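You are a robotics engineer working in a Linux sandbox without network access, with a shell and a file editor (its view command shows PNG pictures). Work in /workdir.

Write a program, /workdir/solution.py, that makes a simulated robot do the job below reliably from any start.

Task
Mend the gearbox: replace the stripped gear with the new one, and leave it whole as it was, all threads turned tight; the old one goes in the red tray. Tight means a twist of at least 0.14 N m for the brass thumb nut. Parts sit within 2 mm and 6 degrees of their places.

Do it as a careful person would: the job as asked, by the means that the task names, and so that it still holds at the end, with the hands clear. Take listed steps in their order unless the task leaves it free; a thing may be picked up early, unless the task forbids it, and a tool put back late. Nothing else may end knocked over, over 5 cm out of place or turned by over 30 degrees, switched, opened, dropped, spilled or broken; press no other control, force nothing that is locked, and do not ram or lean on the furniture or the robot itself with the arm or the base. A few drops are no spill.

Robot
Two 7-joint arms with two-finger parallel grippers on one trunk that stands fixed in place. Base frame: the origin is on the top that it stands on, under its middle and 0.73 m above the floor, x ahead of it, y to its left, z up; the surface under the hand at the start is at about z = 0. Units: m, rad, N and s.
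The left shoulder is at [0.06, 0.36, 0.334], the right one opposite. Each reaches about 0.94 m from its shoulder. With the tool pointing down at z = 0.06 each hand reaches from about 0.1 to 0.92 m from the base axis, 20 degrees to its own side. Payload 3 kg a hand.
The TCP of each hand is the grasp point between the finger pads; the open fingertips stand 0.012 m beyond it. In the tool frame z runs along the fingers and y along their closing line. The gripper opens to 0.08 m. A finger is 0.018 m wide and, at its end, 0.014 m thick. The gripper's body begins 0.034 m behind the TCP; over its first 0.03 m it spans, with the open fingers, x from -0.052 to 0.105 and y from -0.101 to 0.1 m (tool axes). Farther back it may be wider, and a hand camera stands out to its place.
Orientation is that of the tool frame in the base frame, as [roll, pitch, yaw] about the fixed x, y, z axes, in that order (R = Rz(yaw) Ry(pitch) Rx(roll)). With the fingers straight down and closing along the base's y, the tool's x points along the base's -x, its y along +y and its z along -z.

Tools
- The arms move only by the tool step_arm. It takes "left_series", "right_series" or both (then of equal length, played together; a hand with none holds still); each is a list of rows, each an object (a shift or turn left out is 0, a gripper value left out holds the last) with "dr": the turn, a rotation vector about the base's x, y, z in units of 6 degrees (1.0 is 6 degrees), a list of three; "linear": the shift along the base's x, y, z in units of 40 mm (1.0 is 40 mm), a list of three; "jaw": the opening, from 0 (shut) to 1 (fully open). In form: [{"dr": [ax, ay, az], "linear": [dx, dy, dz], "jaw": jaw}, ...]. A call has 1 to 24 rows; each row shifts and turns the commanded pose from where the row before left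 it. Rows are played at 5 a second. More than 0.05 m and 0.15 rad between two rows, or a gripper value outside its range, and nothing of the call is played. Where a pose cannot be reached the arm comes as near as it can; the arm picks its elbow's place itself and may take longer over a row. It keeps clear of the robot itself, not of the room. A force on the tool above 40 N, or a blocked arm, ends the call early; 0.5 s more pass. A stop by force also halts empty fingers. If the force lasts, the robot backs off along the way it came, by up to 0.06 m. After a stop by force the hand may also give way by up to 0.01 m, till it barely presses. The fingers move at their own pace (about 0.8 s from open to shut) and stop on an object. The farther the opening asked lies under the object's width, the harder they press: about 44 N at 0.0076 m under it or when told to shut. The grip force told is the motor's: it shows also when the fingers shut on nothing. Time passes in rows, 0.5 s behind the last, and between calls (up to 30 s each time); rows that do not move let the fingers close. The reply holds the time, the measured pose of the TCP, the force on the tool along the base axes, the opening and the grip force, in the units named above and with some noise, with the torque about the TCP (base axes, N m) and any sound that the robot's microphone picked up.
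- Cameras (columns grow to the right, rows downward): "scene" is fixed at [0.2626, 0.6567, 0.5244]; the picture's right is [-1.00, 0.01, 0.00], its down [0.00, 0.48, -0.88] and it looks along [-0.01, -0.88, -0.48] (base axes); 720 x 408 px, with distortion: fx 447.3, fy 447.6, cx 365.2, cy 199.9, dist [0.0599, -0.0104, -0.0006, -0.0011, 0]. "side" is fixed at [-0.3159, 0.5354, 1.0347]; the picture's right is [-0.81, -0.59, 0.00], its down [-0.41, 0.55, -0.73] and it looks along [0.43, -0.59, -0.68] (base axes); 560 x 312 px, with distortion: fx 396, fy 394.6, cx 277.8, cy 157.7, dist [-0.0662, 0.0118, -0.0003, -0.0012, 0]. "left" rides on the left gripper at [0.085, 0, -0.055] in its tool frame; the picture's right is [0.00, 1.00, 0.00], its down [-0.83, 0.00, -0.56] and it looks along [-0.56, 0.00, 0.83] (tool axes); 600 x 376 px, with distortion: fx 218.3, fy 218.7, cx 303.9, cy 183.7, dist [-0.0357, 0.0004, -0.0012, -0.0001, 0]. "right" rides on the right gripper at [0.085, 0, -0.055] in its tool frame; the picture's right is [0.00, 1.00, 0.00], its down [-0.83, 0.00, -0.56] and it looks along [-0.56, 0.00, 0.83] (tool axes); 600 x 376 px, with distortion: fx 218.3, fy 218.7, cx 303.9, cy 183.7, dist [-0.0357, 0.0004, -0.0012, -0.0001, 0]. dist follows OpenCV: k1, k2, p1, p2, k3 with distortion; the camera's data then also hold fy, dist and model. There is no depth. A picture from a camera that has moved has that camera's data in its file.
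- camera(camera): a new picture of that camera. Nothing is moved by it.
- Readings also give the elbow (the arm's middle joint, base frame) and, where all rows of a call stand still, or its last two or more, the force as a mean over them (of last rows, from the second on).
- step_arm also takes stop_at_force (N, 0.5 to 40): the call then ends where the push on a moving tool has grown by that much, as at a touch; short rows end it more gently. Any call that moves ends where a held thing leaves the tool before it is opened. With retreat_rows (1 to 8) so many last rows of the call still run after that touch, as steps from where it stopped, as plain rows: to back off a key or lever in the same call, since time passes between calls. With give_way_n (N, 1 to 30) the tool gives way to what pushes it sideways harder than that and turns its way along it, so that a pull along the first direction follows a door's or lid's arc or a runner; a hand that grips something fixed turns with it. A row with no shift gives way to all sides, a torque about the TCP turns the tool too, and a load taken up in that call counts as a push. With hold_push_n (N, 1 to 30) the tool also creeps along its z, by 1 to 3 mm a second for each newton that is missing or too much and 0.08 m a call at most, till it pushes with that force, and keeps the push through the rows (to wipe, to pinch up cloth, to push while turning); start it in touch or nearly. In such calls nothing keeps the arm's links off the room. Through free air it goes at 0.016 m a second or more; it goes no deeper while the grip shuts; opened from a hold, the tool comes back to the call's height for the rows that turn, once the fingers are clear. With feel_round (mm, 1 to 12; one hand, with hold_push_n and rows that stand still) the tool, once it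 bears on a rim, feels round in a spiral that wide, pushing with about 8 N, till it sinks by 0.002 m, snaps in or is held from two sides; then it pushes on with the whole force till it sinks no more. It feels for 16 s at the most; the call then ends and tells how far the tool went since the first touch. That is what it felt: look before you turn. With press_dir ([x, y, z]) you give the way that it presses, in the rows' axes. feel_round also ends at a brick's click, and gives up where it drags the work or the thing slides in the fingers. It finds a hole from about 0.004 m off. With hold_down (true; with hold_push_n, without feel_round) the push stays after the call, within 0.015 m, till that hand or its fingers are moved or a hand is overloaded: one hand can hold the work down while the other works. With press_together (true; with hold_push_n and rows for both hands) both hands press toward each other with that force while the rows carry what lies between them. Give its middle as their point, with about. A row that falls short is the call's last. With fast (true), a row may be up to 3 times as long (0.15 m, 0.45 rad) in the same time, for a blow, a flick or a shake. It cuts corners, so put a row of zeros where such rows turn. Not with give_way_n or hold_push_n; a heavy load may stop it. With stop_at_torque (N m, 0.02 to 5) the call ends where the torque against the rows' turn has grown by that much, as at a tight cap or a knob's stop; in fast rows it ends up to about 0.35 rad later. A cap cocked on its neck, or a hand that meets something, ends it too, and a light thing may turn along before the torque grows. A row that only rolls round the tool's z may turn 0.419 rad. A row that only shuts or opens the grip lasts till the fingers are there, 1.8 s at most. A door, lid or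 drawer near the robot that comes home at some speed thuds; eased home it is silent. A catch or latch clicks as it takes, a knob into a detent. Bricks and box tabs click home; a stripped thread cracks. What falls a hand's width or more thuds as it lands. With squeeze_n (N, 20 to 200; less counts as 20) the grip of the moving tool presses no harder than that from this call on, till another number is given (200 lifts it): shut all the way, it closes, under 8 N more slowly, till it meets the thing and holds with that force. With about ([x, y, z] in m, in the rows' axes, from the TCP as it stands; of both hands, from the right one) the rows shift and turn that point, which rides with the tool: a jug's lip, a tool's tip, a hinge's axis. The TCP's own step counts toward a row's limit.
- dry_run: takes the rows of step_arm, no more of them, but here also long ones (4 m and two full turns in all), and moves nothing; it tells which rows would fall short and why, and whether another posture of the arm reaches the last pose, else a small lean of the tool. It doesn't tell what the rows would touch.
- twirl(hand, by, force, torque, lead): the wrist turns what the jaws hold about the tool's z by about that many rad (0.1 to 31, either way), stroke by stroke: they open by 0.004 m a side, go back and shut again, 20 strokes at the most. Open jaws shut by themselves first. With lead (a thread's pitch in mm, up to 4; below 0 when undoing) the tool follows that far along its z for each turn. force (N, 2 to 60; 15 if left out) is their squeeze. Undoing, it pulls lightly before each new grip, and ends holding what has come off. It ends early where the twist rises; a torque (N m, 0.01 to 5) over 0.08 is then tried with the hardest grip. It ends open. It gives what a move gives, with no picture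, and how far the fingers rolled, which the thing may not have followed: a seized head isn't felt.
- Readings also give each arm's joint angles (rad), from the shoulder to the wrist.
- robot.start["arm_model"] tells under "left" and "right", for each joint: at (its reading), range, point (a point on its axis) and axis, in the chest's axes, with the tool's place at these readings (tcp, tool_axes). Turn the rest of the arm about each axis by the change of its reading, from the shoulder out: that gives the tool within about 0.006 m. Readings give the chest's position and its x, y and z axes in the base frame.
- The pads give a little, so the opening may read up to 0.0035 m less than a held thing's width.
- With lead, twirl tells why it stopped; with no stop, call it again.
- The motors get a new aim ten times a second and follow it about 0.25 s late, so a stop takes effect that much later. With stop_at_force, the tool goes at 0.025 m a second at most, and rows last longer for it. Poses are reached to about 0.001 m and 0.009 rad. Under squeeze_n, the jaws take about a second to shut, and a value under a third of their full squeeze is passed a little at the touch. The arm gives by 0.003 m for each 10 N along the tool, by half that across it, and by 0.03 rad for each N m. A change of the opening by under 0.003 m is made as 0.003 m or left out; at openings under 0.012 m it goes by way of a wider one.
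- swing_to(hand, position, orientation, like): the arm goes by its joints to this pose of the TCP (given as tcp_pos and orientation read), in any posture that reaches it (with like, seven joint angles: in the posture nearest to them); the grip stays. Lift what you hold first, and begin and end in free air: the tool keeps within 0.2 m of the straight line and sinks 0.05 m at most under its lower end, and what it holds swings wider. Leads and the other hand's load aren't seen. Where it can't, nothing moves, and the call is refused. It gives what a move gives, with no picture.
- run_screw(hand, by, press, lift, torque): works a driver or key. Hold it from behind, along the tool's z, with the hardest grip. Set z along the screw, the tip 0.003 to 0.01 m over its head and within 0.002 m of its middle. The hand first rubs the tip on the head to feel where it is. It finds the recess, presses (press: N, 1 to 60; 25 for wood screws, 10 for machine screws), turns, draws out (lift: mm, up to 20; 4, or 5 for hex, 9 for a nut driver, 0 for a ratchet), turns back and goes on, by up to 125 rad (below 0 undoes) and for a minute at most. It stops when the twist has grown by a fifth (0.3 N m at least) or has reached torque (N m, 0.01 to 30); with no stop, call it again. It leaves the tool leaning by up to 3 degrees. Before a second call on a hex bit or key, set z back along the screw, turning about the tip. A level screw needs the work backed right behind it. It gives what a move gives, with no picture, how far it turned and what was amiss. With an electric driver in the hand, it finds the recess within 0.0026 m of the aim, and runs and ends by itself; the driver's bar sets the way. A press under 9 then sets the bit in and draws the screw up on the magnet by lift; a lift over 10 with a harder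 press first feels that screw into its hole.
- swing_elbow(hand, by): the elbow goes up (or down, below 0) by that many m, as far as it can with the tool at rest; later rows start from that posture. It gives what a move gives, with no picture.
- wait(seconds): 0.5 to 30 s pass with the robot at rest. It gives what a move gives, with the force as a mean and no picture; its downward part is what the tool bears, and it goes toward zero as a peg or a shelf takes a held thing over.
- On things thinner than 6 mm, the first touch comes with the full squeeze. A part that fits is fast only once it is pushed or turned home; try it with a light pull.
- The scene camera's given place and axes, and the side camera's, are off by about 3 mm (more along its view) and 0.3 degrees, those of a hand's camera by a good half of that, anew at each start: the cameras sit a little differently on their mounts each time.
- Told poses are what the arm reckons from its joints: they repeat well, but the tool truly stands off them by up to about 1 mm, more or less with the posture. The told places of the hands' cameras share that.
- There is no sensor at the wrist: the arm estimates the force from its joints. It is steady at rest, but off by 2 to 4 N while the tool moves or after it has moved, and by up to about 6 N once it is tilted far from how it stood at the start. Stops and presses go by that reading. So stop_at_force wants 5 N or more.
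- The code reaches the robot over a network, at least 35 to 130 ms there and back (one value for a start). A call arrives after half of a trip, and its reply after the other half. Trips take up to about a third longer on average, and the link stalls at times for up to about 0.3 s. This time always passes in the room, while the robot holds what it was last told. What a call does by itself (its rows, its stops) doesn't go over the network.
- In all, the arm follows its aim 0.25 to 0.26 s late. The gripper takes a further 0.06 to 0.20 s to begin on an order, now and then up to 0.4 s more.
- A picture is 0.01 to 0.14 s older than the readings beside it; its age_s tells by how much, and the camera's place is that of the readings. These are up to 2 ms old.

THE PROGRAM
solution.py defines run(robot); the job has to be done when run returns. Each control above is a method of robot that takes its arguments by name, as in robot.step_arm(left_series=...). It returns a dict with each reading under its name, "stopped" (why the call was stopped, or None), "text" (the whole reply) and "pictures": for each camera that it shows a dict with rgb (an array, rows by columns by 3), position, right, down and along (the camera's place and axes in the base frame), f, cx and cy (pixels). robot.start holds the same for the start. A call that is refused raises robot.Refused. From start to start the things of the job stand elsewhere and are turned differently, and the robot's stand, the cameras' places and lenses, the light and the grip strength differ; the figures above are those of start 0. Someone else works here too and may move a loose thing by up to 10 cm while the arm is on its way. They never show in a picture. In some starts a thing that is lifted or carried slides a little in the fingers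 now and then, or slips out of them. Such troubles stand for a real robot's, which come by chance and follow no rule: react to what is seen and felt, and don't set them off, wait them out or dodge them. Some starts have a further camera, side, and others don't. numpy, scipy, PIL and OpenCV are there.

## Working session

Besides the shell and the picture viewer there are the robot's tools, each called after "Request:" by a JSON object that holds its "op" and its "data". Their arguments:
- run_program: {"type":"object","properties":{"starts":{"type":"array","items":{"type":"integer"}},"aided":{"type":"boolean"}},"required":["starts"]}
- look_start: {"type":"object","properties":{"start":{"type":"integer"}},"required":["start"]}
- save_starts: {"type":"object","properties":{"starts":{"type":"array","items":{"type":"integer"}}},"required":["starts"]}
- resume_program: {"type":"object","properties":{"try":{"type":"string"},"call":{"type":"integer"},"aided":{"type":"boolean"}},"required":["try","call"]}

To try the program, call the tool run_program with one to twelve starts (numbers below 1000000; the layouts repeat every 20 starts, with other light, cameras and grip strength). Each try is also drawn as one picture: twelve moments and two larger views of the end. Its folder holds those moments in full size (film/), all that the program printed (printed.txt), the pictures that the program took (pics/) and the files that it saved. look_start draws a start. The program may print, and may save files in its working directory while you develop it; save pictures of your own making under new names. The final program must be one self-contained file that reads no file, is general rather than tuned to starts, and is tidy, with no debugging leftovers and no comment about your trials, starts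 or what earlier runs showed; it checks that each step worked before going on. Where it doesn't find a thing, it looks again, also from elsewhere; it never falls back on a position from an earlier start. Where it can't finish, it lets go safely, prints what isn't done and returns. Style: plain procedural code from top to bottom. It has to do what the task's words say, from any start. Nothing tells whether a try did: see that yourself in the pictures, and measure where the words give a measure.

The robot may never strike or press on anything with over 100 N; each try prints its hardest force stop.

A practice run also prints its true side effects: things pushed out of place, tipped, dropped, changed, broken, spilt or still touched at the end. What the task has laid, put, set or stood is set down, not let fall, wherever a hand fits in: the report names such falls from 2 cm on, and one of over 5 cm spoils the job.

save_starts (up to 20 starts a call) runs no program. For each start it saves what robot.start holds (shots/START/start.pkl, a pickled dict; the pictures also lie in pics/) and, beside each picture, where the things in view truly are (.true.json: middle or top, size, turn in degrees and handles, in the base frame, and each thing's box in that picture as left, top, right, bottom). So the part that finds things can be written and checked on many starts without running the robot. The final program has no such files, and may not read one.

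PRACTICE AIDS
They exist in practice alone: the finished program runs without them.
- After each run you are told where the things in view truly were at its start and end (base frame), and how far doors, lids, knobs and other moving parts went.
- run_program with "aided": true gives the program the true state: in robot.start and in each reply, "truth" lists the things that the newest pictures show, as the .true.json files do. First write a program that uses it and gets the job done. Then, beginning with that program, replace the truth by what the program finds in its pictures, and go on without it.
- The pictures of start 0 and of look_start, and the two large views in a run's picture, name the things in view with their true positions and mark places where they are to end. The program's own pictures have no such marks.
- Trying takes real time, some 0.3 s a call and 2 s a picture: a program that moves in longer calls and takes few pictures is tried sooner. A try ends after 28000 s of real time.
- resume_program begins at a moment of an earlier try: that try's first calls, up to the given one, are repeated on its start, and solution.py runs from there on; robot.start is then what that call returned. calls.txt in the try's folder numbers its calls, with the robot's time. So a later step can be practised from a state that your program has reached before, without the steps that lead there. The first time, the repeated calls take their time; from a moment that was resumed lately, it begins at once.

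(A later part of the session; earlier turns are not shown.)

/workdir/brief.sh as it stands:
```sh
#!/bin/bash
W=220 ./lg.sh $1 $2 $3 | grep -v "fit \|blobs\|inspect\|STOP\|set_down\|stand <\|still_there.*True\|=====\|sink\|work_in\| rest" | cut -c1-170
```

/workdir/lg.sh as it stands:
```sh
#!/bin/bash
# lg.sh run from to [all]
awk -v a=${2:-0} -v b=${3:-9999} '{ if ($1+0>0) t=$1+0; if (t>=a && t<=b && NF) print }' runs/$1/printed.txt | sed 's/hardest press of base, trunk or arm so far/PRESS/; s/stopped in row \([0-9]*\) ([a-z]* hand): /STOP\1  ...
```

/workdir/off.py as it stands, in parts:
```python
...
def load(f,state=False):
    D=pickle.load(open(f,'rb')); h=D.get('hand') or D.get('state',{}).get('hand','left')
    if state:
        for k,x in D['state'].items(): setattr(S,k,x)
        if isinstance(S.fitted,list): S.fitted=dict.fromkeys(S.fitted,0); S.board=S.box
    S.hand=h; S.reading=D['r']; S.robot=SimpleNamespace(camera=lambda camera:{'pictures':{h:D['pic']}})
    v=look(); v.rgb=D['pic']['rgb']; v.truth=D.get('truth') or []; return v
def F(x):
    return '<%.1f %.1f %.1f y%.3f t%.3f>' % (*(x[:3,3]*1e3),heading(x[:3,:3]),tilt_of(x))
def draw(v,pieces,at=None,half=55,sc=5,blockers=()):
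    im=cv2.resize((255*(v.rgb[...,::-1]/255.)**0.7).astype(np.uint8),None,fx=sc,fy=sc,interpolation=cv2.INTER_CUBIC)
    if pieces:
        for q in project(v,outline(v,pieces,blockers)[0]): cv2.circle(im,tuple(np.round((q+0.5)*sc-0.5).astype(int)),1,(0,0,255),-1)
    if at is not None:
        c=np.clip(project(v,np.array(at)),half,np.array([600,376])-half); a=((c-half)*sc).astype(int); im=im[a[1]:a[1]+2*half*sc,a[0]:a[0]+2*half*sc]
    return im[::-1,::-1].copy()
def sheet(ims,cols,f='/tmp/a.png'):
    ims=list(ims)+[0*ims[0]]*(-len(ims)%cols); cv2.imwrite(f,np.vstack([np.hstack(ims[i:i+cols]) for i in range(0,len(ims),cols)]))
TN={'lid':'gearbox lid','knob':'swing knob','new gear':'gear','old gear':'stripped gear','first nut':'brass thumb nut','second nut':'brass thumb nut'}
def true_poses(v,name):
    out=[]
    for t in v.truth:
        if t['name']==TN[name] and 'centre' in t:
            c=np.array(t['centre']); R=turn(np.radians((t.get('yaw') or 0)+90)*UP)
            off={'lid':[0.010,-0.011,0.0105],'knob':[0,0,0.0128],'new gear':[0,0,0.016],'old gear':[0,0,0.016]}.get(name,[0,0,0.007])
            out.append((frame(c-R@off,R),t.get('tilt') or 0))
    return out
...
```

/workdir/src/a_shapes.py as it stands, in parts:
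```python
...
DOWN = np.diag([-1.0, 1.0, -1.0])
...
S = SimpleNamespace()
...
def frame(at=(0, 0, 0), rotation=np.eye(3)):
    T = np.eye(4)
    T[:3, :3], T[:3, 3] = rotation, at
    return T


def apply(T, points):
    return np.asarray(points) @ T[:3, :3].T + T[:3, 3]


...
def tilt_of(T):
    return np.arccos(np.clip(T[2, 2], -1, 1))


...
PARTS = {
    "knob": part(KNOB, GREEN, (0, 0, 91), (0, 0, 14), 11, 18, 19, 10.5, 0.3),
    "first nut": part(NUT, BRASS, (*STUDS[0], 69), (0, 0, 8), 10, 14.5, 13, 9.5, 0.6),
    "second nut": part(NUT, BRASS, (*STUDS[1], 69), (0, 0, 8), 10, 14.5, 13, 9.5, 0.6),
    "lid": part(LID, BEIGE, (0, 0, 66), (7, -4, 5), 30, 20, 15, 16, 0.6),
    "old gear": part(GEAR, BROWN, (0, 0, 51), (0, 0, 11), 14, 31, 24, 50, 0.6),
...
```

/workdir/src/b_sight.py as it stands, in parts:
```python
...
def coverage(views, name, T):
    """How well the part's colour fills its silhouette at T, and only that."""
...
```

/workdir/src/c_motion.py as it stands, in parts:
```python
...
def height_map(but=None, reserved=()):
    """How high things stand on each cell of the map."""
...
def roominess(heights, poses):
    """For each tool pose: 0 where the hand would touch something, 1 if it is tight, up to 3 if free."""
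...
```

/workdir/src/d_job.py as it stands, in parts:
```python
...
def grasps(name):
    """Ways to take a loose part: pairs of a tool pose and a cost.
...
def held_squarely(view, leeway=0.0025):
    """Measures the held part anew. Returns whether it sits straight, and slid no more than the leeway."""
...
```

View /tmp/a.png

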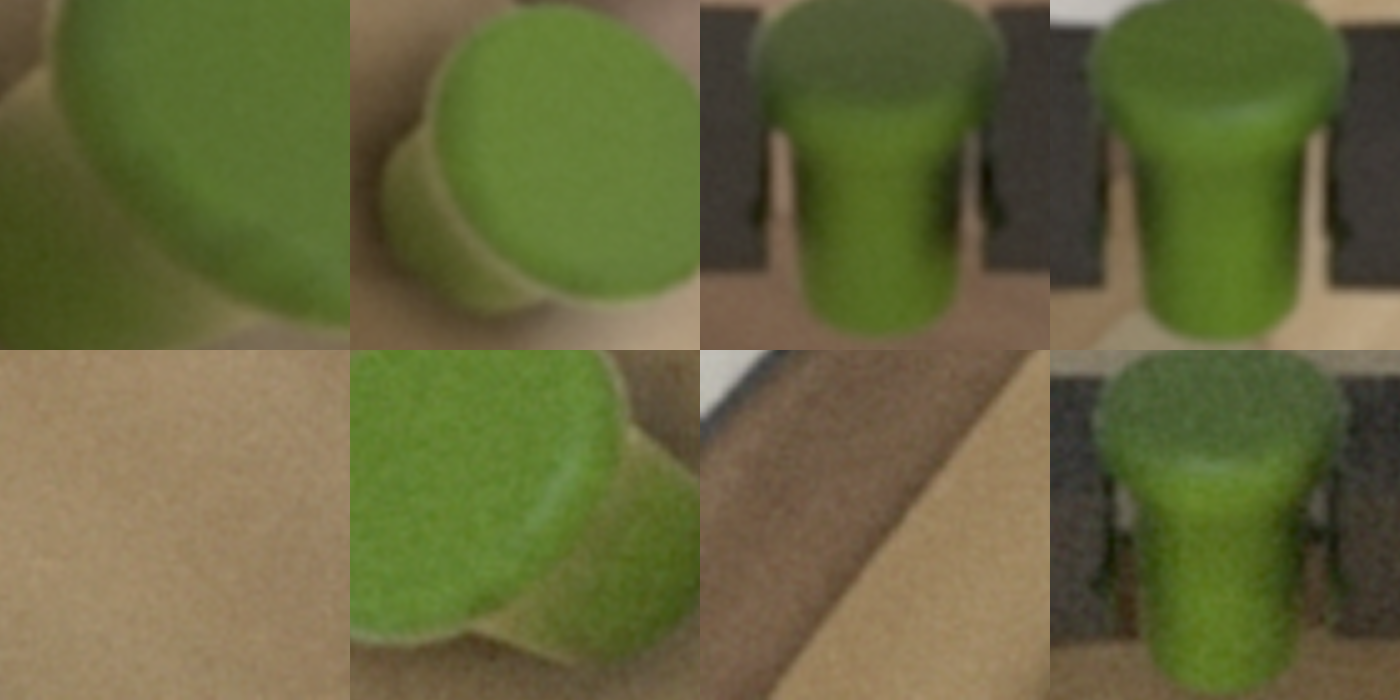

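```bash
cd /workdir && ./brief.sh 029_start10 275 365; echo; ./brief.sh 029_start17 634 700
```

```text
 280.9 . look 16 <276.4 -158.5 94.9 y1.630 t0.002v> w 19.5 held second nut <276.4 -158.4 79.8 y-0.283 t0.002> nut[276, -159, 87] y-109.0 t0
 280.9 . held_squarely #16 -> True 
 280.9 . still_there knob #16 -> False 
 280.9 . search knob
 292.0 ... look 17 <337.7 -190.4 84.8 y-0.693 t0.003v> w 19.5 held second nut <337.7 -190.4 69.7 y-2.605 t0.003> nut[338, -190, 77] y118.0 t0 knob[334, -191, 22] y-36.0 t
 297.3 ... look 18 <337.5 -191.0 84.9 y-2.292 t0.003v> w 19.5 held second nut <337.5 -191.0 69.8 y2.079 t0.002> nut[337, -191, 76] y26.0 t0 knob[334, -191, 22] y-36.0 t0
 297.3 ... recognise knob [332.0, -192.0, 32.0] -> (<333.6 -191.6 7.9 y0.002 t0.014> 1.551)
 297.3 . choose_spot -> <277.5 -158.5 23.8 y1.624 t0.000v> 
 306.9 . look 19 <276.4 -158.3 94.2 y1.627 t0.002v> w 19.5 held second nut <276.4 -158.3 79.1 y-0.286 t0.002> nut[276, -159, 85] y-109.0 t0
 306.9 . held_squarely #19 -> False 
 314.6 .. look 20 <276.3 -157.8 59.9 y1.627 t0.002v> w 37.4 nut[277, -158, 16] y-109.0 t0
 314.6 take_off lid left
 322.7 . look 21 <251.3 -54.5 136.1 y-1.058 t0.002v> w 37.4 lid[262, -65, 77] y-90.0 t0
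 329.1 . choose_spot -> <292.3 -308.3 28.7 y-2.322 t0.003v> 
Setback: the lid slipped out of the fingers.
 335.0 search lid
 342.2 .. look 22 <291.5 -308.6 85.5 y-1.225 t0.003v> w 80.0 lid[285, -322, 20] y-158.0 t0
 347.4 .. look 23 <291.4 -308.9 85.0 y0.377 t0.002v> w 80.0 lid[285, -322, 20] y-158.0 t0
 347.4 .. recognise lid [284.0, -316.0, 8.0] -> (<291.6 -309.4 9.0 y-1.196 t0.004> 1.799)
 347.4 .. recognise lid [264.0, -216.0, 8.0] -> (<261.2 -226.2 20.2 y1.905 t0.037> 0.5898)
 347.4 pick lid left
 351.0 . choose_grasp lid -> <291.6 -309.4 28.7 y-2.219 t0.000v> 
 357.1 . look 24 <292.0 -309.6 88.6 y-2.220 t0.002v> w 37.4 lid[285, -322, 20] y-158.0 t0
 360.7 . look 25 <291.4 -309.6 28.3 y-2.220 t0.002v> w 37.4 lid[285, -322, 20] y-158.0 t0
 362.9 . choose_spot -> <292.1 -293.4 28.7 y-0.515 t0.002v> 

 634.1 look 45 <310.2 -41.5 119.2 y-0.178 t0.001v> w 37.4 lid[264, -65, 76] y-90.0 t0 nut[310, -42, 76] y-112.0 t0
 634.1 check_seated first nut #45
 634.1 pick second nut left
 634.1 .. in_reach <186.2 -158.7 27.2 y-2.898 t0.550v> -> False 
 634.1 .. in_reach <186.7 -159.6 27.2 y-2.505 t0.550v> -> False 
 634.1 .. in_reach <186.6 -158.6 30.0 y0.244 t0.450v> -> False 
 634.1 . choose_grasp second nut -> <187.3 -158.4 27.1 y-2.898 t0.300v> 
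 643.9 . look 46 <187.1 -157.6 86.9 y-2.892 t0.300v> w 37.4 nut[188, -159, 16] y-118.0 t0
 648.6 . look 47 <186.7 -160.1 27.5 y-2.892 t0.300v> w 37.4 nut[188, -159, 16] y-118.0 t0
 651.3 look 48 <186.5 -159.4 47.4 y-2.894 t0.300v> w 20.9 held second nut <188.1 -159.0 29.3 y-0.433 t0.000> nut[188, -159, 36] y-118.0 t1
 651.3 held_squarely #48 -> False 
 651.3 . choose_spot -> <261.8 -217.7 27.6 y-2.918 t0.307v> 
Setback: the second nut slipped out of the fingers.
 657.0 search second nut
 666.3 .. look 49 <260.6 -218.0 84.9 y-1.222 t0.002v> w 79.9 nut[263, -218, 16] y-88.0 t0
 671.8 .. look 50 <260.8 -218.1 84.8 y0.376 t0.004v> w 79.9 nut[263, -218, 16] y-88.0 t0
 671.8 .. recognise second nut [260.0, -216.0, 24.0] -> (<263.6 -217.8 9.4 y-0.001 t0.043> 1.634)
 671.8 pick second nut left
 674.2 . choose_grasp second nut -> <263.6 -217.8 23.6 y-2.017 t0.000v> 
 682.9 . look 51 <264.1 -217.9 83.5 y-2.015 t0.004v> w 38.2 nut[263, -218, 16] y-88.0 t0
 686.8 . look 52 <262.9 -217.8 23.8 y-2.015 t0.004v> w 38.2 nut[263, -218, 16] y-88.0 t0
 689.1 look 53 <263.1 -217.8 43.6 y-2.015 t0.004v> w 19.6 held second nut <263.1 -217.9 28.7 y-0.002 t0.000> nut[263, -218, 36] y-95.0 t1
 689.1 held_squarely #53 -> True 
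 689.1 thread_on second nut
 696.6 . look 54 <218.6 -94.1 105.9 y0.339 t0.005v> w 19.6 held second nut <218.7 -94.0 91.0 y2.352 t0.001> gear[254, -53, 67] y50.0 t0 lid[264, -65, 76] y-90.0 t0 nut[21
 696.6 . held_squarely #54 0.009 -> True 
```

```bash
cd /workdir && ./lg.sh 029_start10 322 336 all | cut -c1-220; grep -n -E " (32[5-9]|33[0-6])\.[0-9]" runs/029_start10/calls.txt | cut -c1-200; echo; ./lg.sh 029_start17 648 658 all | cut -c1-260;  grep -n -E " (64[8-9]|65[0-8])\.[0-9]" runs/029_start17/calls.txt | cut -c1-200; head -5 runs/029_start17/calls.txt; ls runs/029_start17 | grep -v pkl
```

```text
 322.7 . play 1 <251.3 -54.5 136.1 y-1.058 t0.002v> lag 0.4 F [0.5, -0.5, 1.6] M 0.12 w 37.4 0.0
 322.7 . look 21 <251.3 -54.5 136.1 y-1.058 t0.002v> w 37.4 lid[262, -65, 77] y-90.0 t0
 322.7 . fit <252.1 -53.6 -0.3 y-0.008 t0.000> -> (<252.1 -53.6 -0.3 y-0.007 t0.000> 0.6148) 
 324.0 . play 1 <251.9 -53.8 120.9 y-1.058 t0.003v> lag 0.2 F [0.0, -0.6, 0.6] M 0.1 w 37.4 0.0
 326.1 . play 8 <251.6 -53.7 85.7 y-1.058 t0.003v> lag -0.0 F [1.0, 0.0, 1.2] M 0.23 w 37.4 0.1
 327.1 . play 1 <251.6 -53.7 85.7 y-1.058 t0.003v> lag -0.0 F [0.8, -0.4, 1.1] M 0.2 w 23.0 42.5
 329.1 . play 7 <251.6 -53.3 109.5 y-1.058 t0.003v> lag -0.2 F [0.1, -0.8, -1.4] M -0.22 w 23.0 43.6
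 329.1 set_down
 329.1 .. in_reach <292.3 -308.3 28.7 y-2.322 t0.003v> -> True 
 329.1 . choose_spot -> <292.3 -308.3 28.7 y-2.322 t0.003v> 
 335.0 . play 3 <291.8 -308.8 109.9 y-2.318 t0.004v> lag 0.0 F [0.7, -1.1, 1.1] M 0.17 w 0.0 32.8 STOP3 the held thing left the tool; the commanded pose is now the 
Setback: the lid slipped out of the fingers.
 335.0 search lid
 335.0 . inspect lid [291.8, -308.8, 109.9]
180:180 326.1 s step_arm
181:181 327.1 s step_arm
182:182 329.1 s step_arm
183:183 329.6 s dry_run
184:184 332.8 s step_arm
185:185 335.0 s step_arm
186:186 336.6 s step_arm
187:187 336.6 s dry_run

 648.6 . look 47 <186.7 -160.1 27.5 y-2.892 t0.300v> w 37.4 nut[188, -159, 16] y-118.0 t0
 648.6 .. fit <188.1 -159.2 9.3 y-0.431 t0.000> -> (<188.0 -159.3 9.2 y-0.435 t0.000> 0.6429) 
 648.6 . still_there second nut #47 -> True 
 651.3 look 48 <186.5 -159.4 47.4 y-2.894 t0.300v> w 20.9 held second nut <188.1 -159.0 29.3 y-0.433 t0.000> nut[188, -159, 36] y-118.0 t1
 651.3 . fit <188.1 -159.0 29.3 y-0.433 t0.000> -> (<187.9 -159.4 29.2 y-0.433 t0.007> 0.5918) 
 651.3 . fit <189.2 -158.7 25.5 y-0.433 t0.000> -> (<189.7 -158.9 24.5 y-0.433 t0.061> 0.3618) 
 651.3 . fit <190.1 -158.5 22.6 y-0.433 t0.000> -> (<190.2 -158.9 22.5 y-0.433 t0.008> 0.4431) 
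 651.3 . fit <188.6 -161.2 29.5 y-0.486 t0.172> -> (<188.2 -161.0 29.4 y-0.486 t0.172> 0.5882) 
 651.3 . fit <187.5 -156.9 29.5 y-0.380 t0.172> -> (<187.2 -157.5 29.4 y-0.379 t0.172> 0.4866) 
 651.3 held_squarely #48 -> False 
 651.3 set_down
 651.3 .. in_reach <261.8 -217.7 27.6 y-2.918 t0.307v> -> True 
 651.3 . choose_spot -> <261.8 -217.7 27.6 y-2.918 t0.307v> 
 657.0 . play 3 <260.4 -217.9 119.8 y-2.912 t0.309v> lag 0.0 F [-0.3, -1.6, 0.2] M 0.11 w 0.0 33.2 heard: thud STOP2 the held thing left the tool; the commanded pose is now the 
Setback: the second nut slipped out of the fingers.
 657.0 search second nut
 657.0 . inspect second nut [260.4, -217.9, 119.8]
402:402 648.6 s step_arm
403:403 648.8 s camera
404:404 650.0 s step_arm
405:405 651.3 s step_arm
406:406 651.4 s camera
407:407 652.3 s dry_run
408:408 655.1 s step_arm
409:409 657.0 s step_arm
410:410 658.6 s step_arm
411:411 658.9 s dry_run
1 0.8 s step_arm
2 1.9 s swing_to
3 3.8 s swing_to
4 5.8 s step_arm
5 5.9 s camera
calls.txt
film
film.png
pics
printed.txt
solution.py
```

```bash
cd /workdir && ./brief.sh 029_start15 60 100; echo; ./brief.sh 029_start17 66 100; echo;  ./brief.sh 029_start0 599 670
```

```text
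 67.6 . play 1 <252.1 47.8 113.6 y-1.049 t0.003v> lag -0.1 F [2.7, 0.8, -1.0] M -0.07 w 19.2 43.0 heard: pop
 69.0 . choose_spot -> <202.5 -162.7 27.4 y-2.090 t0.002v> cpu 1.0
 75.7 . look 10 <202.2 -161.7 97.1 y-2.091 t0.003v> w 18.6 held knob <202.2 -161.7 78.9 y-1.044 t0.000> knob[202, -163, 90] y-152.0 t9
 75.7 . held_squarely #10 -> False 
 75.7 . choose_spot -> <321.3 -105.1 28.5 y-0.340 t0.009v> cpu 1.0
 83.7 . look 11 <320.8 -104.6 97.9 y-0.344 t0.007v> w 18.4 held knob <321.9 -102.2 79.9 y0.703 t0.180> knob[323, -104, 91] y-52.0 t9
 83.7 . held_squarely #11 -> False 
 91.9 .. look 12 <320.5 -103.6 64.0 y-0.344 t0.007v> w 37.7 knob[324, -103, 22] y-50.0 t0
 91.9 take_off first nut left

 69.6 . play 1 <253.2 -53.3 117.2 y-1.046 t0.003v> lag 0.3 F [-0.2, -1.1, -0.4] M -0.05 w 18.9 41.7 heard: pop
 70.8 . choose_spot -> <338.0 -187.6 28.0 y-0.086 t0.002v> cpu 1.1
 77.5 . look 10 <337.9 -187.4 98.6 y-0.088 t0.004v> w 18.9 held knob <338.2 -187.4 80.0 y0.960 t0.004> knob[338, -188, 92] y-35.0 t0
 77.5 . held_squarely #10 -> False 
 77.5 . choose_spot -> <338.5 -184.5 29.1 y-0.086 t0.019v> cpu 1.1
 79.8 . look 11 <338.4 -184.5 99.7 y-0.086 t0.016v> w 18.9 held knob <338.3 -187.6 81.3 y0.962 t0.178> knob[338, -185, 93] y-35.0 t1
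 79.8 . held_squarely #11 -> False 
 88.4 .. look 12 <338.1 -183.4 63.2 y-0.088 t0.019v> w 38.0 knob[338, -185, 22] y-35.0 t0
 88.4 take_off first nut left
 97.7 . look 13 <308.4 -40.2 133.3 y2.132 t0.005v> w 38.0 nut[309, -41, 76] y-90.0 t0

 599.0 look 44 <308.9 -90.4 118.5 y0.061 t0.003v> w 37.7 lid[263, -113, 76] y-91.0 t0 nut[309, -90, 76] y173.0 t0
 599.0 check_seated first nut #44
 599.0 pick second nut left
 599.0 . choose_grasp second nut -> <187.9 -236.3 23.4 y-2.734 t0.000v> 
 607.7 . look 45 <188.6 -236.4 83.0 y-2.735 t0.003v> w 37.7 nut[188, -237, 16] y0.0 t0
 611.6 . look 46 <188.1 -236.6 22.8 y-2.735 t0.003v> w 37.7 nut[188, -237, 16] y0.0 t0 knob[247, -222, 22] y75.0 t0
 614.1 look 47 <188.6 -236.2 43.3 y-2.733 t0.003v> w 19.7 held second nut <188.5 -236.2 29.2 y1.664 t0.000> nut[188, -236, 36] y1.0 t0 knob[247, -222, 22] y75.0 t0
 614.1 held_squarely #47 -> True 
 614.1 thread_on second nut
 623.1 . look 48 <216.8 -141.8 104.5 y0.295 t0.005v> w 19.7 held second nut <216.9 -141.7 90.4 y-1.592 t0.005> gear[253, -103, 67] y-128.0 t0 lid[263, -113, 76] y-91.0 t0
 623.1 . held_squarely #48 0.009 -> False 
 623.1 .. choose_spot -> <309.5 -253.6 23.2 y-0.472 t0.021v> 
 629.2 .. look 49 <309.6 -253.7 93.2 y-0.477 t0.017v> w 19.7 held second nut <307.6 -252.5 79.0 y-2.363 t0.005> nut[310, -254, 84] y130.0 t1
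 629.2 .. held_squarely #49 -> True 
 637.2 ... look 50 <309.6 -253.2 60.5 y-0.477 t0.017v> w 37.7 nut[310, -254, 16] y130.0 t0
Setback: the second nut slid in the fingers.
 637.2 pick second nut left
 637.2 . choose_grasp second nut -> <310.2 -253.6 23.3 y-0.398 t0.000v> 
 638.9 . look 51 <309.3 -253.6 83.6 y-0.397 t0.002v> w 37.7 nut[310, -254, 16] y130.0 t0
 642.9 . look 52 <311.0 -253.5 23.4 y-0.398 t0.003v> w 37.7 nut[310, -254, 16] y130.0 t0 knob[247, -222, 22] y75.0 t0
 645.0 look 53 <310.8 -253.5 43.4 y-0.398 t0.002v> w 19.7 held second nut <310.5 -253.4 28.7 y-2.360 t0.002> nut[310, -253, 36] y137.0 t1 knob[247, -222, 22] y75.0 t0
 645.0 held_squarely #53 -> True 
 645.0 thread_on second nut
 650.2 . look 54 <217.6 -141.9 105.1 y0.302 t0.005v> w 19.7 held second nut <217.3 -142.0 90.4 y-1.661 t0.003> gear[253, -103, 67] y-128.0 t0 lid[263, -113, 76] y-91.0 t0
 650.2 . held_squarely #54 0.009 -> True 
 660.7 screw_down second nut
 663.5 . look 55 <216.3 -141.1 124.1 y0.302 t0.006v> w 37.7 lid[262, -113, 76] y-91.0 t0 nut[216, -142, 82] y176.0 t0
 663.5 . check_seated second nut #55 0.006
```

```bash
cd /workdir && ./lg.sh 029_start17 77 80 | cut -c1-200; ./lg.sh 029_start0 623 629.5 | cut -c1-200; ./lg.sh 029_start10 306 307 | cut -c1-200; cat /tmp/held.py; python3 - <<'E'
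exec(open('off.py').read())
ims=[]
for f in ('029_start17/v010','029_start17/v011','029_start0/v048','029_start0/v049','029_start10/v019','029_start15/v010'):
    v=load(f'runs/{f}.pkl',True)
    T=v.tool@S.grip
    print(f,[ (t['centre'],t['tilt']) for t in v.truth if t['name']==TN[S.held]], F(T))
    ims.append(draw(v,[(PARTS[S.held].shape,T)],apply(T,PARTS[S.held].middle),half=40,sc=5))
sheet(ims,3)
E
```

```text
 77.5 . look 10 <337.9 -187.4 98.6 y-0.088 t0.004v> w 18.9 held knob <338.2 -187.4 80.0 y0.960 t0.004> knob[338, -188, 92] y-35.0 t0
 77.5 .. fit <338.2 -187.4 80.0 y0.960 t0.004> -> (<338.2 -187.8 80.0 y0.960 t0.029> 0.5622) 
 77.5 .. fit <338.2 -187.3 76.0 y0.960 t0.004> -> (<338.2 -187.4 76.0 y0.960 t0.019> 0.3224) 
 77.5 .. fit <338.2 -187.3 73.0 y0.960 t0.004> -> (<338.1 -187.4 72.4 y0.960 t0.026> 0.37) 
 77.5 .. fit <338.5 -184.0 80.3 y0.960 t0.184> -> (<338.4 -184.2 80.3 y0.961 t0.185> 0.3356) 
 77.5 .. fit <337.9 -190.7 80.3 y0.961 t0.176> -> (<338.0 -190.5 80.2 y0.959 t0.177> 0.6974) 
 77.5 . held_squarely #10 -> False 
 77.5 .. fit <336.5 -300.7 9.4 y0.003 t0.000> -> (<337.2 -299.7 9.4 y0.003 t0.000> 0.65) 
 77.5 . still_there new gear #10 -> True 
 77.5 . choose_spot -> <338.5 -184.5 29.1 y-0.086 t0.019v> cpu 1.1
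 79.8 . look 11 <338.4 -184.5 99.7 y-0.086 t0.016v> w 18.9 held knob <338.3 -187.6 81.3 y0.962 t0.178> knob[338, -185, 93] y-35.0 t1
 79.8 .. fit <338.3 -187.6 81.3 y0.962 t0.178> -> (<338.5 -187.5 81.3 y0.963 t0.178> 0.6672) 
 79.8 .. fit <338.2 -187.6 77.3 y0.962 t0.178> -> (<338.2 -187.7 77.5 y0.963 t0.178> 0.211) 
 79.8 .. fit <338.2 -187.6 74.3 y0.962 t0.178> -> (<338.2 -187.5 74.4 y0.962 t0.178> 0.3345) 
 79.8 .. fit <338.5 -184.2 81.0 y0.959 t0.003> -> (<339.4 -184.4 81.1 y0.959 t0.036> 0.5383) 
 79.8 .. fit <338.0 -190.9 82.2 y0.965 t0.358> -> (<337.2 -191.0 82.2 y0.960 t0.359> 0.4074) 
 79.8 . held_squarely #11 -> False 
 79.8 .. fit <337.2 -299.7 9.4 y0.003 t0.000> -> (<337.3 -299.5 9.5 y0.006 t0.000> 0.7537) 
 79.8 . still_there new gear #11 -> True 
 79.8 . stand <338.5 -184.5 29.1 y-0.086 t0.019v>
 623.1 . look 48 <216.8 -141.8 104.5 y0.295 t0.005v> w 19.7 held second nut <216.9 -141.7 90.4 y-1.592 t0.005> gear[253, -103, 67] y-128.0 t0 lid[263, -113, 76] y-91.0 t0 nut[217, -142, 95] y174.0 t0
 623.1 . fit <252.7 -102.1 -0.2 y0.000 t0.000> -> (<252.4 -101.7 -0.2 y0.007 t0.000> 0.5491) 
 623.1 .. fit <216.9 -141.7 90.4 y-1.592 t0.005> -> (<214.3 -142.4 90.3 y-1.592 t0.017> 0.6168) 
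 623.1 .. fit <216.9 -141.7 86.4 y-1.592 t0.005> -> (<217.1 -141.6 88.2 y-1.592 t0.010> 0.6444) 
 623.1 .. fit <216.9 -141.7 83.4 y-1.592 t0.005> -> (<216.9 -141.7 83.4 y-1.592 t0.013> 0.3796) 
 623.1 .. fit <216.2 -139.5 90.7 y-1.591 t0.185> -> (<215.3 -139.5 90.6 y-1.590 t0.185> 0.369) 
 623.1 .. fit <217.6 -143.9 90.6 y-1.593 t0.175> -> (<216.7 -144.3 90.6 y-1.593 t0.175> 0.3814) 
 623.1 . held_squarely #48 0.009 -> False 
 623.1 . set_down
 623.1 .. choose_spot -> <309.5 -253.6 23.2 y-0.472 t0.021v> 
 629.2 .. look 49 <309.6 -253.7 93.2 y-0.477 t0.017v> w 19.7 held second nut <307.6 -252.5 79.0 y-2.363 t0.005> nut[310, -254, 84] y130.0 t1
 629.2 ... fit <307.6 -252.5 79.0 y-2.363 t0.005> -> (<307.5 -252.3 79.0 y-2.363 t0.008> 0.6481) 
 629.2 ... fit <307.6 -252.5 75.0 y-2.363 t0.005> -> (<307.7 -252.3 74.7 y-2.363 t0.014> 0.4463) 
 629.2 ... fit <307.7 -252.5 72.0 y-2.363 t0.005> -> (<307.7 -252.5 71.9 y-2.363 t0.019> 0.3217) 
 629.2 ... fit <308.6 -250.4 79.2 y-2.360 t0.183> -> (<308.6 -250.1 79.2 y-2.358 t0.184> 0.4722) 
 629.2 ... fit <306.5 -254.6 79.2 y-2.366 t0.177> -> (<306.5 -254.6 79.2 y-2.368 t0.177> 0.2996) 
 629.2 .. held_squarely #49 -> True 
 629.2 .. stand <309.5 -253.6 23.2 y-0.472 t0.021v>
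 306.9 . look 19 <276.4 -158.3 94.2 y1.627 t0.002v> w 19.5 held second nut <276.4 -158.3 79.1 y-0.286 t0.002> nut[276, -159, 85] y-109.0 t0
 306.9 .. fit <276.4 -158.3 79.1 y-0.286 t0.002> -> (<276.7 -161.2 79.0 y-0.286 t0.027> 0.5714) 
 306.9 .. fit <276.4 -158.3 75.1 y-0.286 t0.002> -> (<276.5 -158.1 76.6 y-0.286 t0.019> 0.6512) 
 306.9 .. fit <276.4 -158.3 72.1 y-0.286 t0.002> -> (<276.5 -158.3 71.9 y-0.286 t0.017> 0.5082) 
 306.9 .. fit <274.1 -158.4 79.3 y-0.286 t0.179> -> (<274.1 -159.5 79.3 y-0.286 t0.179> 0.4561) 
 306.9 .. fit <278.7 -158.1 79.4 y-0.286 t0.181> -> (<279.0 -159.2 79.3 y-0.287 t0.181> 0.4516) 
 306.9 . held_squarely #19 -> False 
 306.9 .. fit <261.7 -225.7 9.0 y0.010 t0.000> -> (<261.9 -225.7 9.1 y0.011 t0.000> 0.6) 
 306.9 . still_there new gear #19 -> True 
 306.9 .. fit <187.6 -173.3 8.7 y-0.679 t0.000> -> (<187.5 -173.3 8.7 y-0.678 t0.000> 0.7465) 
 306.9 . still_there first nut #19 -> True 
 306.9 .. fit <333.6 -191.6 8.7 y0.002 t0.000> -> (<333.3 -192.6 8.7 y0.003 t0.000> 0.6379) 
 306.9 . still_there knob #19 -> True 
 306.9 . stand <277.5 -158.5 23.8 y1.624 t0.000v>
import sys,re
exec(open('/workdir/off.py').read())
rows=[]
for d in sorted(sum((glob.glob('/workdir/runs/%s_*'%r) for r in sys.argv[1:]),[])):
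    S.whites={'left':[],'right':[]}
    txt=open(d+'/printed.txt').read()
    for m in re.finditer(r'held_squarely #(\d+) -> (\w+)',txt):
        v=load(d+'/v%03d.pkl'%int(m.group(1)),True); name=S.held
        T=v.tool@S.grip; tp=true_poses(v,name)
        if not tp: continue
        P,tilt=min(tp,key=lambda p:np.linalg.norm(p[0][:3,3]-T[:3,3]))
        e=v.tool[:3,:3].T@(P[:3,3]-T[:3,3])*1e3
        g0=S.grip
        import io,contextlib
        res=[]; _l=locate
        def lp(*a,**k):
            r=_l(*a,**k); res.append(r); return r
        locate=lp; ok=held_squarely(v); locate=_l
        T2,q=max([(r[0],r[1]-0.08*(i>0)) for i,r in enumerate(res)],key=lambda r:r[1]); dd=v.tool[:3,:3].T@(apply(T2,PARTS[name].middle)-apply(T,PARTS[name].middle))*1e3
        rv=Rotation.from_matrix(v.tool[:3,:3].T@T2[:3,:3]@T[:3,:3].T@v.tool[:3,:3]).as_rotvec()
        rows.append((d[-11:],m.group(1),name,e,tilt,ok,q,dd,np.degrees(rv),tilt_of(T)))
good=[r for r in rows if np.linalg.norm(r[3])<2.3 and r[4]<4]
for nm in PARTS:
    g=[r for r in good if r[2]==nm]
    if g: print(nm,len(g),'q min/med %.2f %.2f'%(min(r[6] for r in g),np.median([r[6] for r in g])),'max d',np.abs([r[7] for r in g]).max(0),'max rot',np.abs([r[8] for r in g]).max(0),'rejected',sum(not r[5] for r in g))
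for r in rows:
    if (r not in good if False else not(np.linalg.norm(r[3])<2.3 and r[4]<4)) or not r[5]:
        if r[9]<0.3: print(r[0],r[1],r[2],'true',r[3],'t',r[4],r[5],'q%.2f'%r[6],r[7],r[8])
029_start17/v010 [([0.338, -0.188, 0.092], 0)] <338.2 -187.4 80.0 y0.960 t0.004>
029_start17/v011 [([0.338, -0.185, 0.093], 1)] <338.3 -187.6 81.3 y0.962 t0.178>
029_start0/v048 [([0.309, -0.09, 0.076], 0), ([0.217, -0.142, 0.095], 0)] <216.9 -141.7 90.4 y-1.592 t0.005>
029_start0/v049 [([0.309, -0.09, 0.076], 0), ([0.31, -0.254, 0.084], 1)] <307.6 -252.5 79.0 y-2.363 t0.005>
029_start10/v019 [([0.188, -0.173, 0.016], 0), ([0.276, -0.159, 0.085], 0)] <276.4 -158.3 79.1 y-0.286 t0.002>
029_start15/v010 [([0.202, -0.163, 0.09], 9)] <202.2 -161.7 78.9 y-1.044 t0.000>
```

View /tmp/a.png

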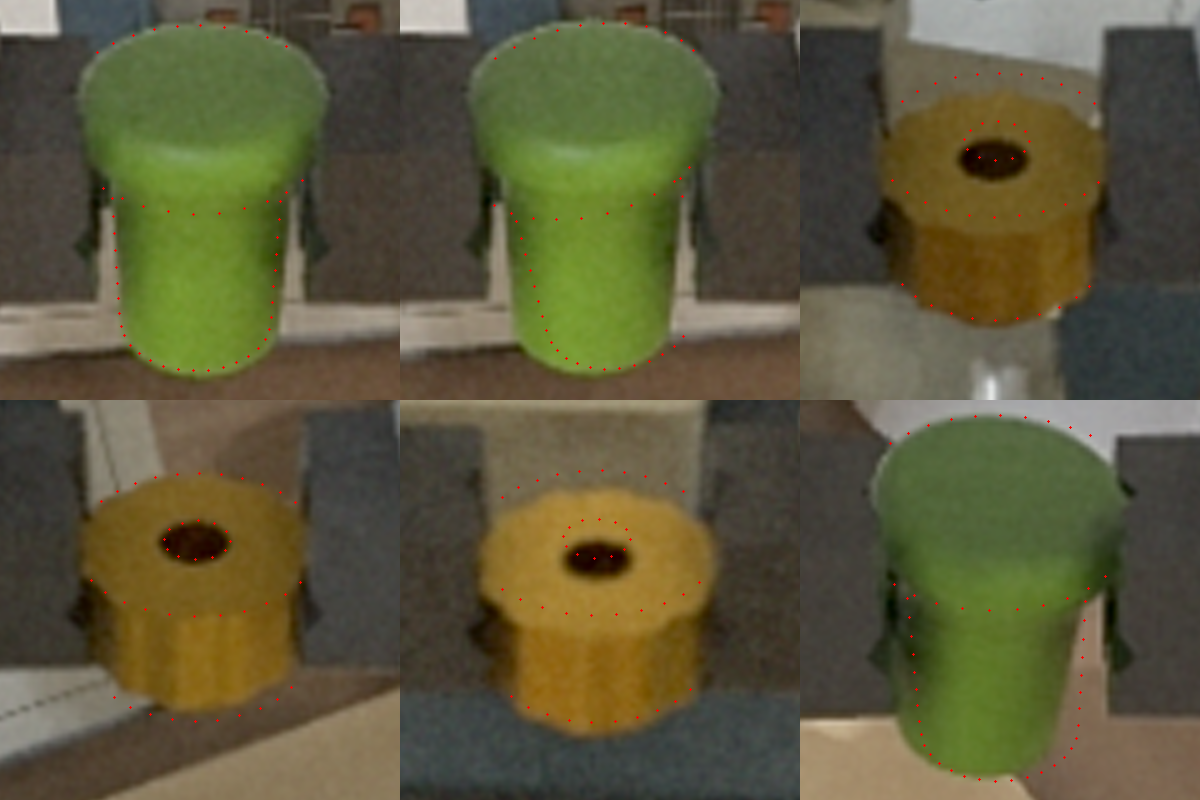

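```bash
cd /workdir && cat > /tmp/held2.py <<'E'
import sys,re
exec(open('/workdir/off.py').read())
rows=[]
for d in sorted(sum((glob.glob('/workdir/runs/%s_*'%r) for r in sys.argv[1:]),[])):
    S.whites={'left':[],'right':[]}
    txt=open(d+'/printed.txt').read()
    for m in re.finditer(r'held_squarely #(\d+) (?:[\d.]+ )?-> (\w+)',txt):
        v=load(d+'/v%03d.pkl'%int(m.group(1)),True); name=S.held
        T=v.tool@S.grip; tp=true_poses(v,name)
        if not tp or tilt_of(T)>0.3: continue
        P,tilt=min(tp,key=lambda p:np.linalg.norm(p[0][:3,3]-T[:3,3]))
        mid=PARTS[name].middle
        e=v.tool[:3,:3].T@(apply(P,mid)-apply(T,mid))*1e3
        res=[]; _l=locate
        def lp(*a,**k):
            r=_l(*a,**k); res.append(r); return r
        locate=lp; ok=held_squarely(v); locate=_l
        fits=[(q,coverage([v],name,T2),v.tool[:3,:3].T@(apply(T2,mid)-apply(T,mid))*1e3,np.degrees(tilt_of(T2))) for T2,q in res]
        rows.append(dict(run=d.split('/')[-1],view=int(m.group(1)),name=name,e=e,tilt=tilt,ok=ok,fits=fits,t0=tilt_of(T)))
pickle.dump(rows,open('/tmp/held2.pkl','wb')); print(len(rows))
E
time python3 /tmp/held2.py 022 025 026 028 029
cat > /tmp/held3.py <<'E'
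import pickle,numpy as np
np.set_printoptions(suppress=True,precision=1,linewidth=200)
rows=pickle.load(open('/tmp/held2.pkl','rb'))
for r in rows:
    odd=np.linalg.norm(r['e'])>2.3 or r['tilt']>3 or not r['ok']
    sc=[q+c for q,c,d,t in r['fits']]
    if odd or np.argmax(sc)!=0:
        print(r['run'][:3]+r['run'][9:],r['view'],r['name'][:5],'true',r['e'],'t',r['tilt'],'t0 %.2f'%r['t0'],r['ok'],' | '.join('%.2f %.2f x%.1f z%.1f'%(q,c,d[0],d[2]) for q,c,d,t in r['fits']))
E
python3 /tmp/held3.py
```

```text
326
0221 31 new g true [ 0.  -0.7 -0.2] t 0 t0 0.00 False 0.53 0.70 x0.2 z-0.1 | 0.30 0.63 x0.1 z3.7 | 0.25 0.58 x0.2 z7.4 | 0.33 0.51 x1.0 z-0.1 | 0.31 0.61 x0.0 z-0.3
0221 32 new g true [0.3 0.2 0.3] t 1 t0 0.01 False 0.65 0.78 x-0.2 z-0.1 | 0.31 0.70 x-0.1 z3.3 | 0.21 0.56 x-0.1 z6.9 | 0.36 0.63 x-0.3 z-0.2 | 0.39 0.65 x-0.6 z-0.3
02511 41 first true [ 0.7 -1.1 -0.3] t 0 t0 0.00 True 0.53 0.77 x0.1 z0.0 | 0.30 0.61 x0.1 z4.3 | 0.20 0.57 x0.1 z6.7 | 0.47 0.76 x-0.2 z-0.1 | 0.58 0.75 x-0.5 z-0.1
02518 36 lid true [-1.1 -1.  -2.1] t 0 t0 0.00 True 0.92 0.71 x-0.2 z-0.4 | 0.40 0.61 x-0.2 z2.6 | 0.20 0.56 x-0.1 z6.0 | 0.21 0.61 x1.0 z-1.0 | 0.32 0.60 x-0.1 z0.7
0254 47 secon true [ 0.2 -0.5 -0.3] t 0 t0 0.00 True 0.56 0.76 x0.1 z0.0 | 0.35 0.62 x-0.1 z4.1 | 0.20 0.55 x0.0 z7.1 | 0.61 0.76 x-0.8 z-0.1 | 0.43 0.73 x-0.8 z-0.1
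0255 56 knob true [-1.5 -1.2  0.1] t 12 t0 0.00 False 0.38 0.69 x0.6 z0.0 | 0.23 0.58 x0.0 z4.1 | 0.29 0.52 x0.0 z7.2 | 0.30 0.61 x-0.0 z-0.1 | 0.61 0.77 x-0.6 z-0.2
0255 57 knob true [-0.8 -1.6  1.4] t 9 t0 0.00 False 0.49 0.69 x-1.4 z-0.1 | 0.25 0.65 x-0.2 z3.6 | 0.27 0.57 x-0.2 z7.2 | 0.42 0.66 x-1.3 z-0.1 | 0.89 0.84 x-0.1 z-0.1
0255 59 knob true [-1.1  0.2  0.8] t 4 t0 0.00 True 0.72 0.88 x-0.3 z-0.0 | 0.44 0.73 x-0.1 z3.2 | 0.38 0.60 x-0.0 z7.4 | 0.41 0.77 x-0.2 z-0.1 | 0.49 0.81 x-0.5 z-0.1
0255 60 knob true [-0.5  0.5  1.1] t 4 t0 0.00 True 0.80 0.87 x0.3 z-0.0 | 0.41 0.72 x0.2 z3.7 | 0.31 0.65 x-0.5 z6.7 | 0.51 0.77 x-0.9 z-0.1 | 0.31 0.81 x0.1 z-0.1
0259 13 first true [-1.6 -0.4  2.7] t 0 t0 0.01 True 0.53 0.74 x2.2 z0.1 | 0.55 0.74 x-0.4 z2.3 | 0.18 0.52 x0.1 z7.2 | 0.38 0.73 x1.9 z-0.0 | 0.28 0.70 x1.9 z-0.0
0259 48 secon true [ 0.5 -0.5  7.7] t 1 t0 0.00 False 0.23 0.48 x-2.3 z-0.1 | 0.33 0.71 x0.6 z6.4 | 0.49 0.72 x0.1 z7.3 | 0.28 0.43 x-3.3 z-0.2 | 0.18 0.52 x0.8 z-0.1
0259 49 secon true [ 0.4 -0.1  7.2] t 1 t0 0.00 False 0.15 0.55 x1.6 z0.0 | 0.36 0.75 x0.4 z5.2 | 0.54 0.78 x0.0 z7.2 | 0.23 0.52 x1.0 z-0.0 | 0.18 0.52 x1.4 z-0.0
0259 54 secon true [ 1.3 -0.   5. ] t 1 t0 0.00 False 0.17 0.57 x0.3 z0.0 | 0.57 0.74 x0.3 z5.3 | 0.59 0.74 x-0.1 z5.8 | 0.22 0.54 x-0.1 z-0.1 | 0.20 0.54 x-0.3 z-0.1
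0259 55 secon true [1.1 0.2 5.2] t 1 t0 0.00 False 0.30 0.58 x0.4 z0.0 | 0.46 0.78 x0.2 z5.3 | 0.52 0.79 x-0.2 z5.9 | 0.27 0.58 x0.4 z-0.1 | 0.24 0.56 x0.7 z-0.1
0264 14 knob true [ 0.3  0.1 -0.1] t 4 t0 0.13 False 0.92 0.82 x-0.5 z0.3 | 0.31 0.79 x-0.4 z2.9 | 0.38 0.57 x-0.0 z6.8 | 0.91 0.82 x-0.5 z0.3 | 0.83 0.82 x-0.4 z0.2
0264 18 knob true [-0.4 -2.2  1.2] t 1 t0 0.15 False 0.60 0.76 x0.5 z-0.2 | 0.35 0.77 x-0.5 z4.5 | 0.53 0.65 x-0.0 z7.4 | 0.40 0.70 x-0.1 z-0.0 | 0.45 0.69 x0.3 z-0.2
0264 19 knob true [-1.2 -1.9  0.5] t 3 t0 0.11 False 0.49 0.65 x-0.5 z-0.3 | 0.21 0.64 x0.0 z4.4 | 0.25 0.58 x-0.0 z7.0 | 0.32 0.58 x0.1 z-0.1 | 0.39 0.65 x0.4 z-0.2
0264 23 knob true [-1.  -1.2  0.9] t 0 t0 0.12 False 0.75 0.73 x0.3 z-0.0 | 0.21 0.66 x-0.1 z3.7 | 0.19 0.56 x0.3 z7.3 | 0.37 0.64 x-0.7 z-0.0 | 0.43 0.67 x0.5 z-0.1
0264 24 knob true [-1.7 -0.8  1.6] t 3 t0 0.09 False 0.68 0.71 x1.0 z0.0 | 0.32 0.69 x0.2 z4.3 | 0.29 0.62 x0.3 z7.3 | 0.36 0.69 x0.4 z0.0 | 0.35 0.65 x0.7 z-0.1
0283 23 knob true [-2.1  1.2 -0.2] t 1 t0 0.00 True 0.70 0.83 x-1.2 z-0.1 | 0.32 0.69 x0.0 z3.7 | 0.28 0.60 x-0.1 z7.2 | 0.40 0.79 x-0.7 z-0.1 | 0.31 0.73 x-0.4 z-0.1
0290 48 secon true [-0.  -0.3  2.4] t 0 t0 0.01 False 0.62 0.71 x2.5 z0.1 | 0.64 0.73 x-0.3 z2.3 | 0.38 0.55 x0.1 z7.1 | 0.37 0.71 x1.0 z-0.0 | 0.38 0.69 x1.0 z-0.0
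0290 49 secon true [-2.8 -0.2  2. ] t 1 t0 0.00 True 0.65 0.77 x0.3 z0.0 | 0.45 0.61 x-0.0 z4.3 | 0.32 0.54 x-0.1 z7.1 | 0.47 0.75 x0.3 z-0.1 | 0.30 0.75 x0.1 z-0.1
02910 19 secon true [0.7 0.4 1.1] t 0 t0 0.00 False 0.57 0.77 x2.8 z0.1 | 0.65 0.79 x-0.3 z2.5 | 0.51 0.58 x0.2 z7.2 | 0.46 0.75 x1.2 z-0.0 | 0.45 0.75 x1.1 z-0.0
02915 10 knob true [-1.2  0.4  1.7] t 9 t0 0.00 False 0.49 0.75 x-0.4 z0.0 | 0.14 0.67 x0.2 z4.1 | 0.16 0.60 x0.1 z7.2 | 0.65 0.77 x-0.2 z0.0 | 0.40 0.66 x-1.2 z-0.1
02915 11 knob true [-1.6  1.1  1.5] t 9 t0 0.18 False 0.74 0.80 x-0.0 z0.1 | 0.28 0.72 x-0.1 z3.5 | 0.23 0.62 x0.1 z6.8 | 0.34 0.76 x-0.4 z-0.2 | 0.29 0.72 x-0.4 z0.0
02915 49 secon true [ 1.2  0.5 -0.3] t 1 t0 0.01 True 0.57 0.77 x-0.0 z0.0 | 0.38 0.58 x0.0 z4.8 | 0.30 0.56 x-0.2 z6.5 | 0.58 0.76 x-0.1 z-0.1 | 0.40 0.70 x-0.1 z-0.1
02916 13 first true [ 0.2 -0.1 -0. ] t 0 t0 0.00 True 0.52 0.80 x-0.6 z-0.0 | 0.23 0.60 x0.1 z4.2 | 0.35 0.53 x0.4 z8.2 | 0.56 0.79 x-1.3 z-0.1 | 0.39 0.76 x-1.3 z-0.1
02917 10 knob true [ 0.1 -0.6  0.8] t 0 t0 0.00 False 0.56 0.86 x-0.5 z-0.1 | 0.32 0.75 x0.3 z4.0 | 0.37 0.64 x0.4 z7.6 | 0.34 0.77 x0.3 z-0.1 | 0.70 0.79 x0.1 z-0.0
02917 11 knob true [0.4 0.1 0.9] t 1 t0 0.18 False 0.67 0.78 x-0.3 z0.0 | 0.21 0.72 x-0.2 z3.8 | 0.33 0.64 x0.1 z6.9 | 0.54 0.84 x-0.3 z0.0 | 0.41 0.69 x1.1 z-0.2
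02917 48 secon true [-0.2 -0.   0.3] t 1 t0 0.00 False 0.59 0.76 x-0.2 z0.1 | 0.36 0.55 x0.6 z5.2 | 0.44 0.52 x-0.1 z7.1 | 0.59 0.76 x-0.3 z-0.1 | 0.49 0.75 x-0.4 z-0.1
real	0m45.075s
user	0m40.551s
sys	0m0.550s
```

```bash
cd /workdir && python3 - <<'E'
exec(open('off.py').read())
v=load('runs/029_start17/v045.pkl',True)
name='second nut'
print({k:F(T) for k,T in S.loose.items()},F(S.box),F(S.board),S.fitted)
options, costs = map(np.array, zip(*grasps(name)))
room = roominess(height_map(name), options)
for o,c,r in zip(options,costs,room):
    if c<3: print(F(o@frame(rotation=DOWN)),round(c,2),r)
E
grep -n "second nut" runs/029_start17/printed.txt | sed -n 1,30p | cut -c1-200
```

```text
{'knob': '<339.0 -185.0 9.3 y0.961 t0.000>', 'second nut': '<188.8 -158.1 9.4 y-0.430 t0.000>', 'old gear': '<261.2 200.7 13.0 y2.117 t0.000>'} <254.1 -53.8 0.1 y0.005 t0.000> <253.2 -52.7 0.4 y0.001 t0.000> {'new gear': 0.0, 'lid': 0.0, 'first nut': np.float64(1.0842021724855044e-18)}
<188.8 -158.1 23.9 y-2.113 t0.000> 0.0 0
<188.8 -158.1 23.9 y-1.916 t0.000> 0.06 0
<188.8 -158.1 23.9 y-1.720 t0.000> 0.12 0
<188.8 -158.1 23.9 y-1.524 t0.000> 0.18 0
<188.8 -158.1 23.9 y-1.327 t0.000> 0.24 0
<188.8 -158.1 23.9 y-1.131 t0.000> 0.29 0
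<188.8 -158.1 23.9 y-0.934 t0.000> 0.35 0
<188.8 -158.1 23.9 y-0.738 t0.000> 0.41 0
<188.8 -158.1 23.9 y-0.542 t0.000> 0.47 0
<188.8 -158.1 23.9 y-0.345 t0.000> 0.53 0
<188.8 -158.1 23.9 y-0.149 t0.000> 0.59 0
<188.8 -158.1 23.9 y0.047 t0.000> 0.65 0
<188.8 -158.1 23.9 y0.244 t0.000> 0.71 0
<188.8 -158.1 23.9 y0.440 t0.000> 0.77 0
<188.8 -158.1 23.9 y1.618 t0.000> 0.77 0
<188.8 -158.1 23.9 y1.814 t0.000> 0.71 0
<188.8 -158.1 23.9 y2.011 t0.000> 0.65 0
<188.8 -158.1 23.9 y2.207 t0.000> 0.59 0
<188.8 -158.1 23.9 y2.403 t0.000> 0.53 0
<188.8 -158.1 23.9 y2.600 t0.000> 0.47 0
<188.8 -158.1 23.9 y2.796 t0.000> 0.41 0
<188.8 -158.1 23.9 y2.992 t0.000> 0.35 0
<188.8 -158.1 23.9 y-3.094 t0.000> 0.29 0
<188.8 -158.1 23.9 y-2.898 t0.000> 0.24 0
<188.8 -158.1 23.9 y-2.702 t0.000> 0.18 0
<188.8 -158.1 23.9 y-2.505 t0.000> 0.12 0
<188.8 -158.1 23.9 y-2.309 t0.000> 0.06 0
149: 190.4  ===== lay_aside second nut
150: 190.4  take_off second nut left
157: 199.7 . unscrew second nut
200: 292.3 . look 17 <188.8 -159.1 94.5 y1.465 t0.002v> w 19.6 held second nut <188.8 -159.4 80.1 y-0.436 t0.004> nut[188, -160, 87] y-118.0 t0
215: 300.8 .. still_there second nut #18 -> True 
522: 634.1  ===== put_on second nut
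523: 634.1  pick second nut left
528: 634.1 . choose_grasp second nut -> <187.3 -158.4 27.1 y-2.898 t0.300v> 
531: 643.9 . still_there second nut #46 -> True 
534: 648.6 . still_there second nut #47 -> True 
535: 651.3  look 48 <186.5 -159.4 47.4 y-2.894 t0.300v> w 20.9 held second nut <188.1 -159.0 29.3 y-0.433 t0.000> nut[188, -159, 36] y-118.0 t1
546:Setback: the second nut slipped out of the fingers.
547: 657.0  search second nut
548: 657.0 . inspect second nut [260.4, -217.9, 119.8]
553: 671.8 .. blobs (#49 #50) second nut [260.4, -217.9, 119.8] -> ([260.0, -216.0, 24.0]) 
554: 671.8 ..   recognise second nut [260.0, -216.0, 24.0] -> (<263.6 -217.8 9.4 y-0.001 t0.043> 1.634)
556: 671.8  pick second nut left
558: 674.2 . choose_grasp second nut -> <263.6 -217.8 23.6 y-2.017 t0.000v> 
561: 682.9 . still_there second nut #51 -> True 
564: 686.8 . still_there second nut #52 -> True 
565: 689.1  look 53 <263.1 -217.8 43.6 y-2.015 t0.004v> w 19.6 held second nut <263.1 -217.9 28.7 y-0.002 t0.000> nut[263, -218, 36] y-95.0 t1
572: 689.1  thread_on second nut
573: 696.6 . look 54 <218.6 -94.1 105.9 y0.339 t0.005v> w 19.6 held second nut <218.7 -94.0 91.0 y2.352 t0.001> gear[254, -53, 67] y50.0 t0 lid[264, -65, 76] y-90.0 t0 nut[219, -94, 98] y40.0 t0
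581: 696.6 . work_in second nut <218.0 -93.6 90.0 y0.336 t0.000v> 0.0035
598: 708.1  screw_down second nut
604: 711.2 . check_seated second nut #55 0.006
652: 798.8  check_seated second nut #56
```

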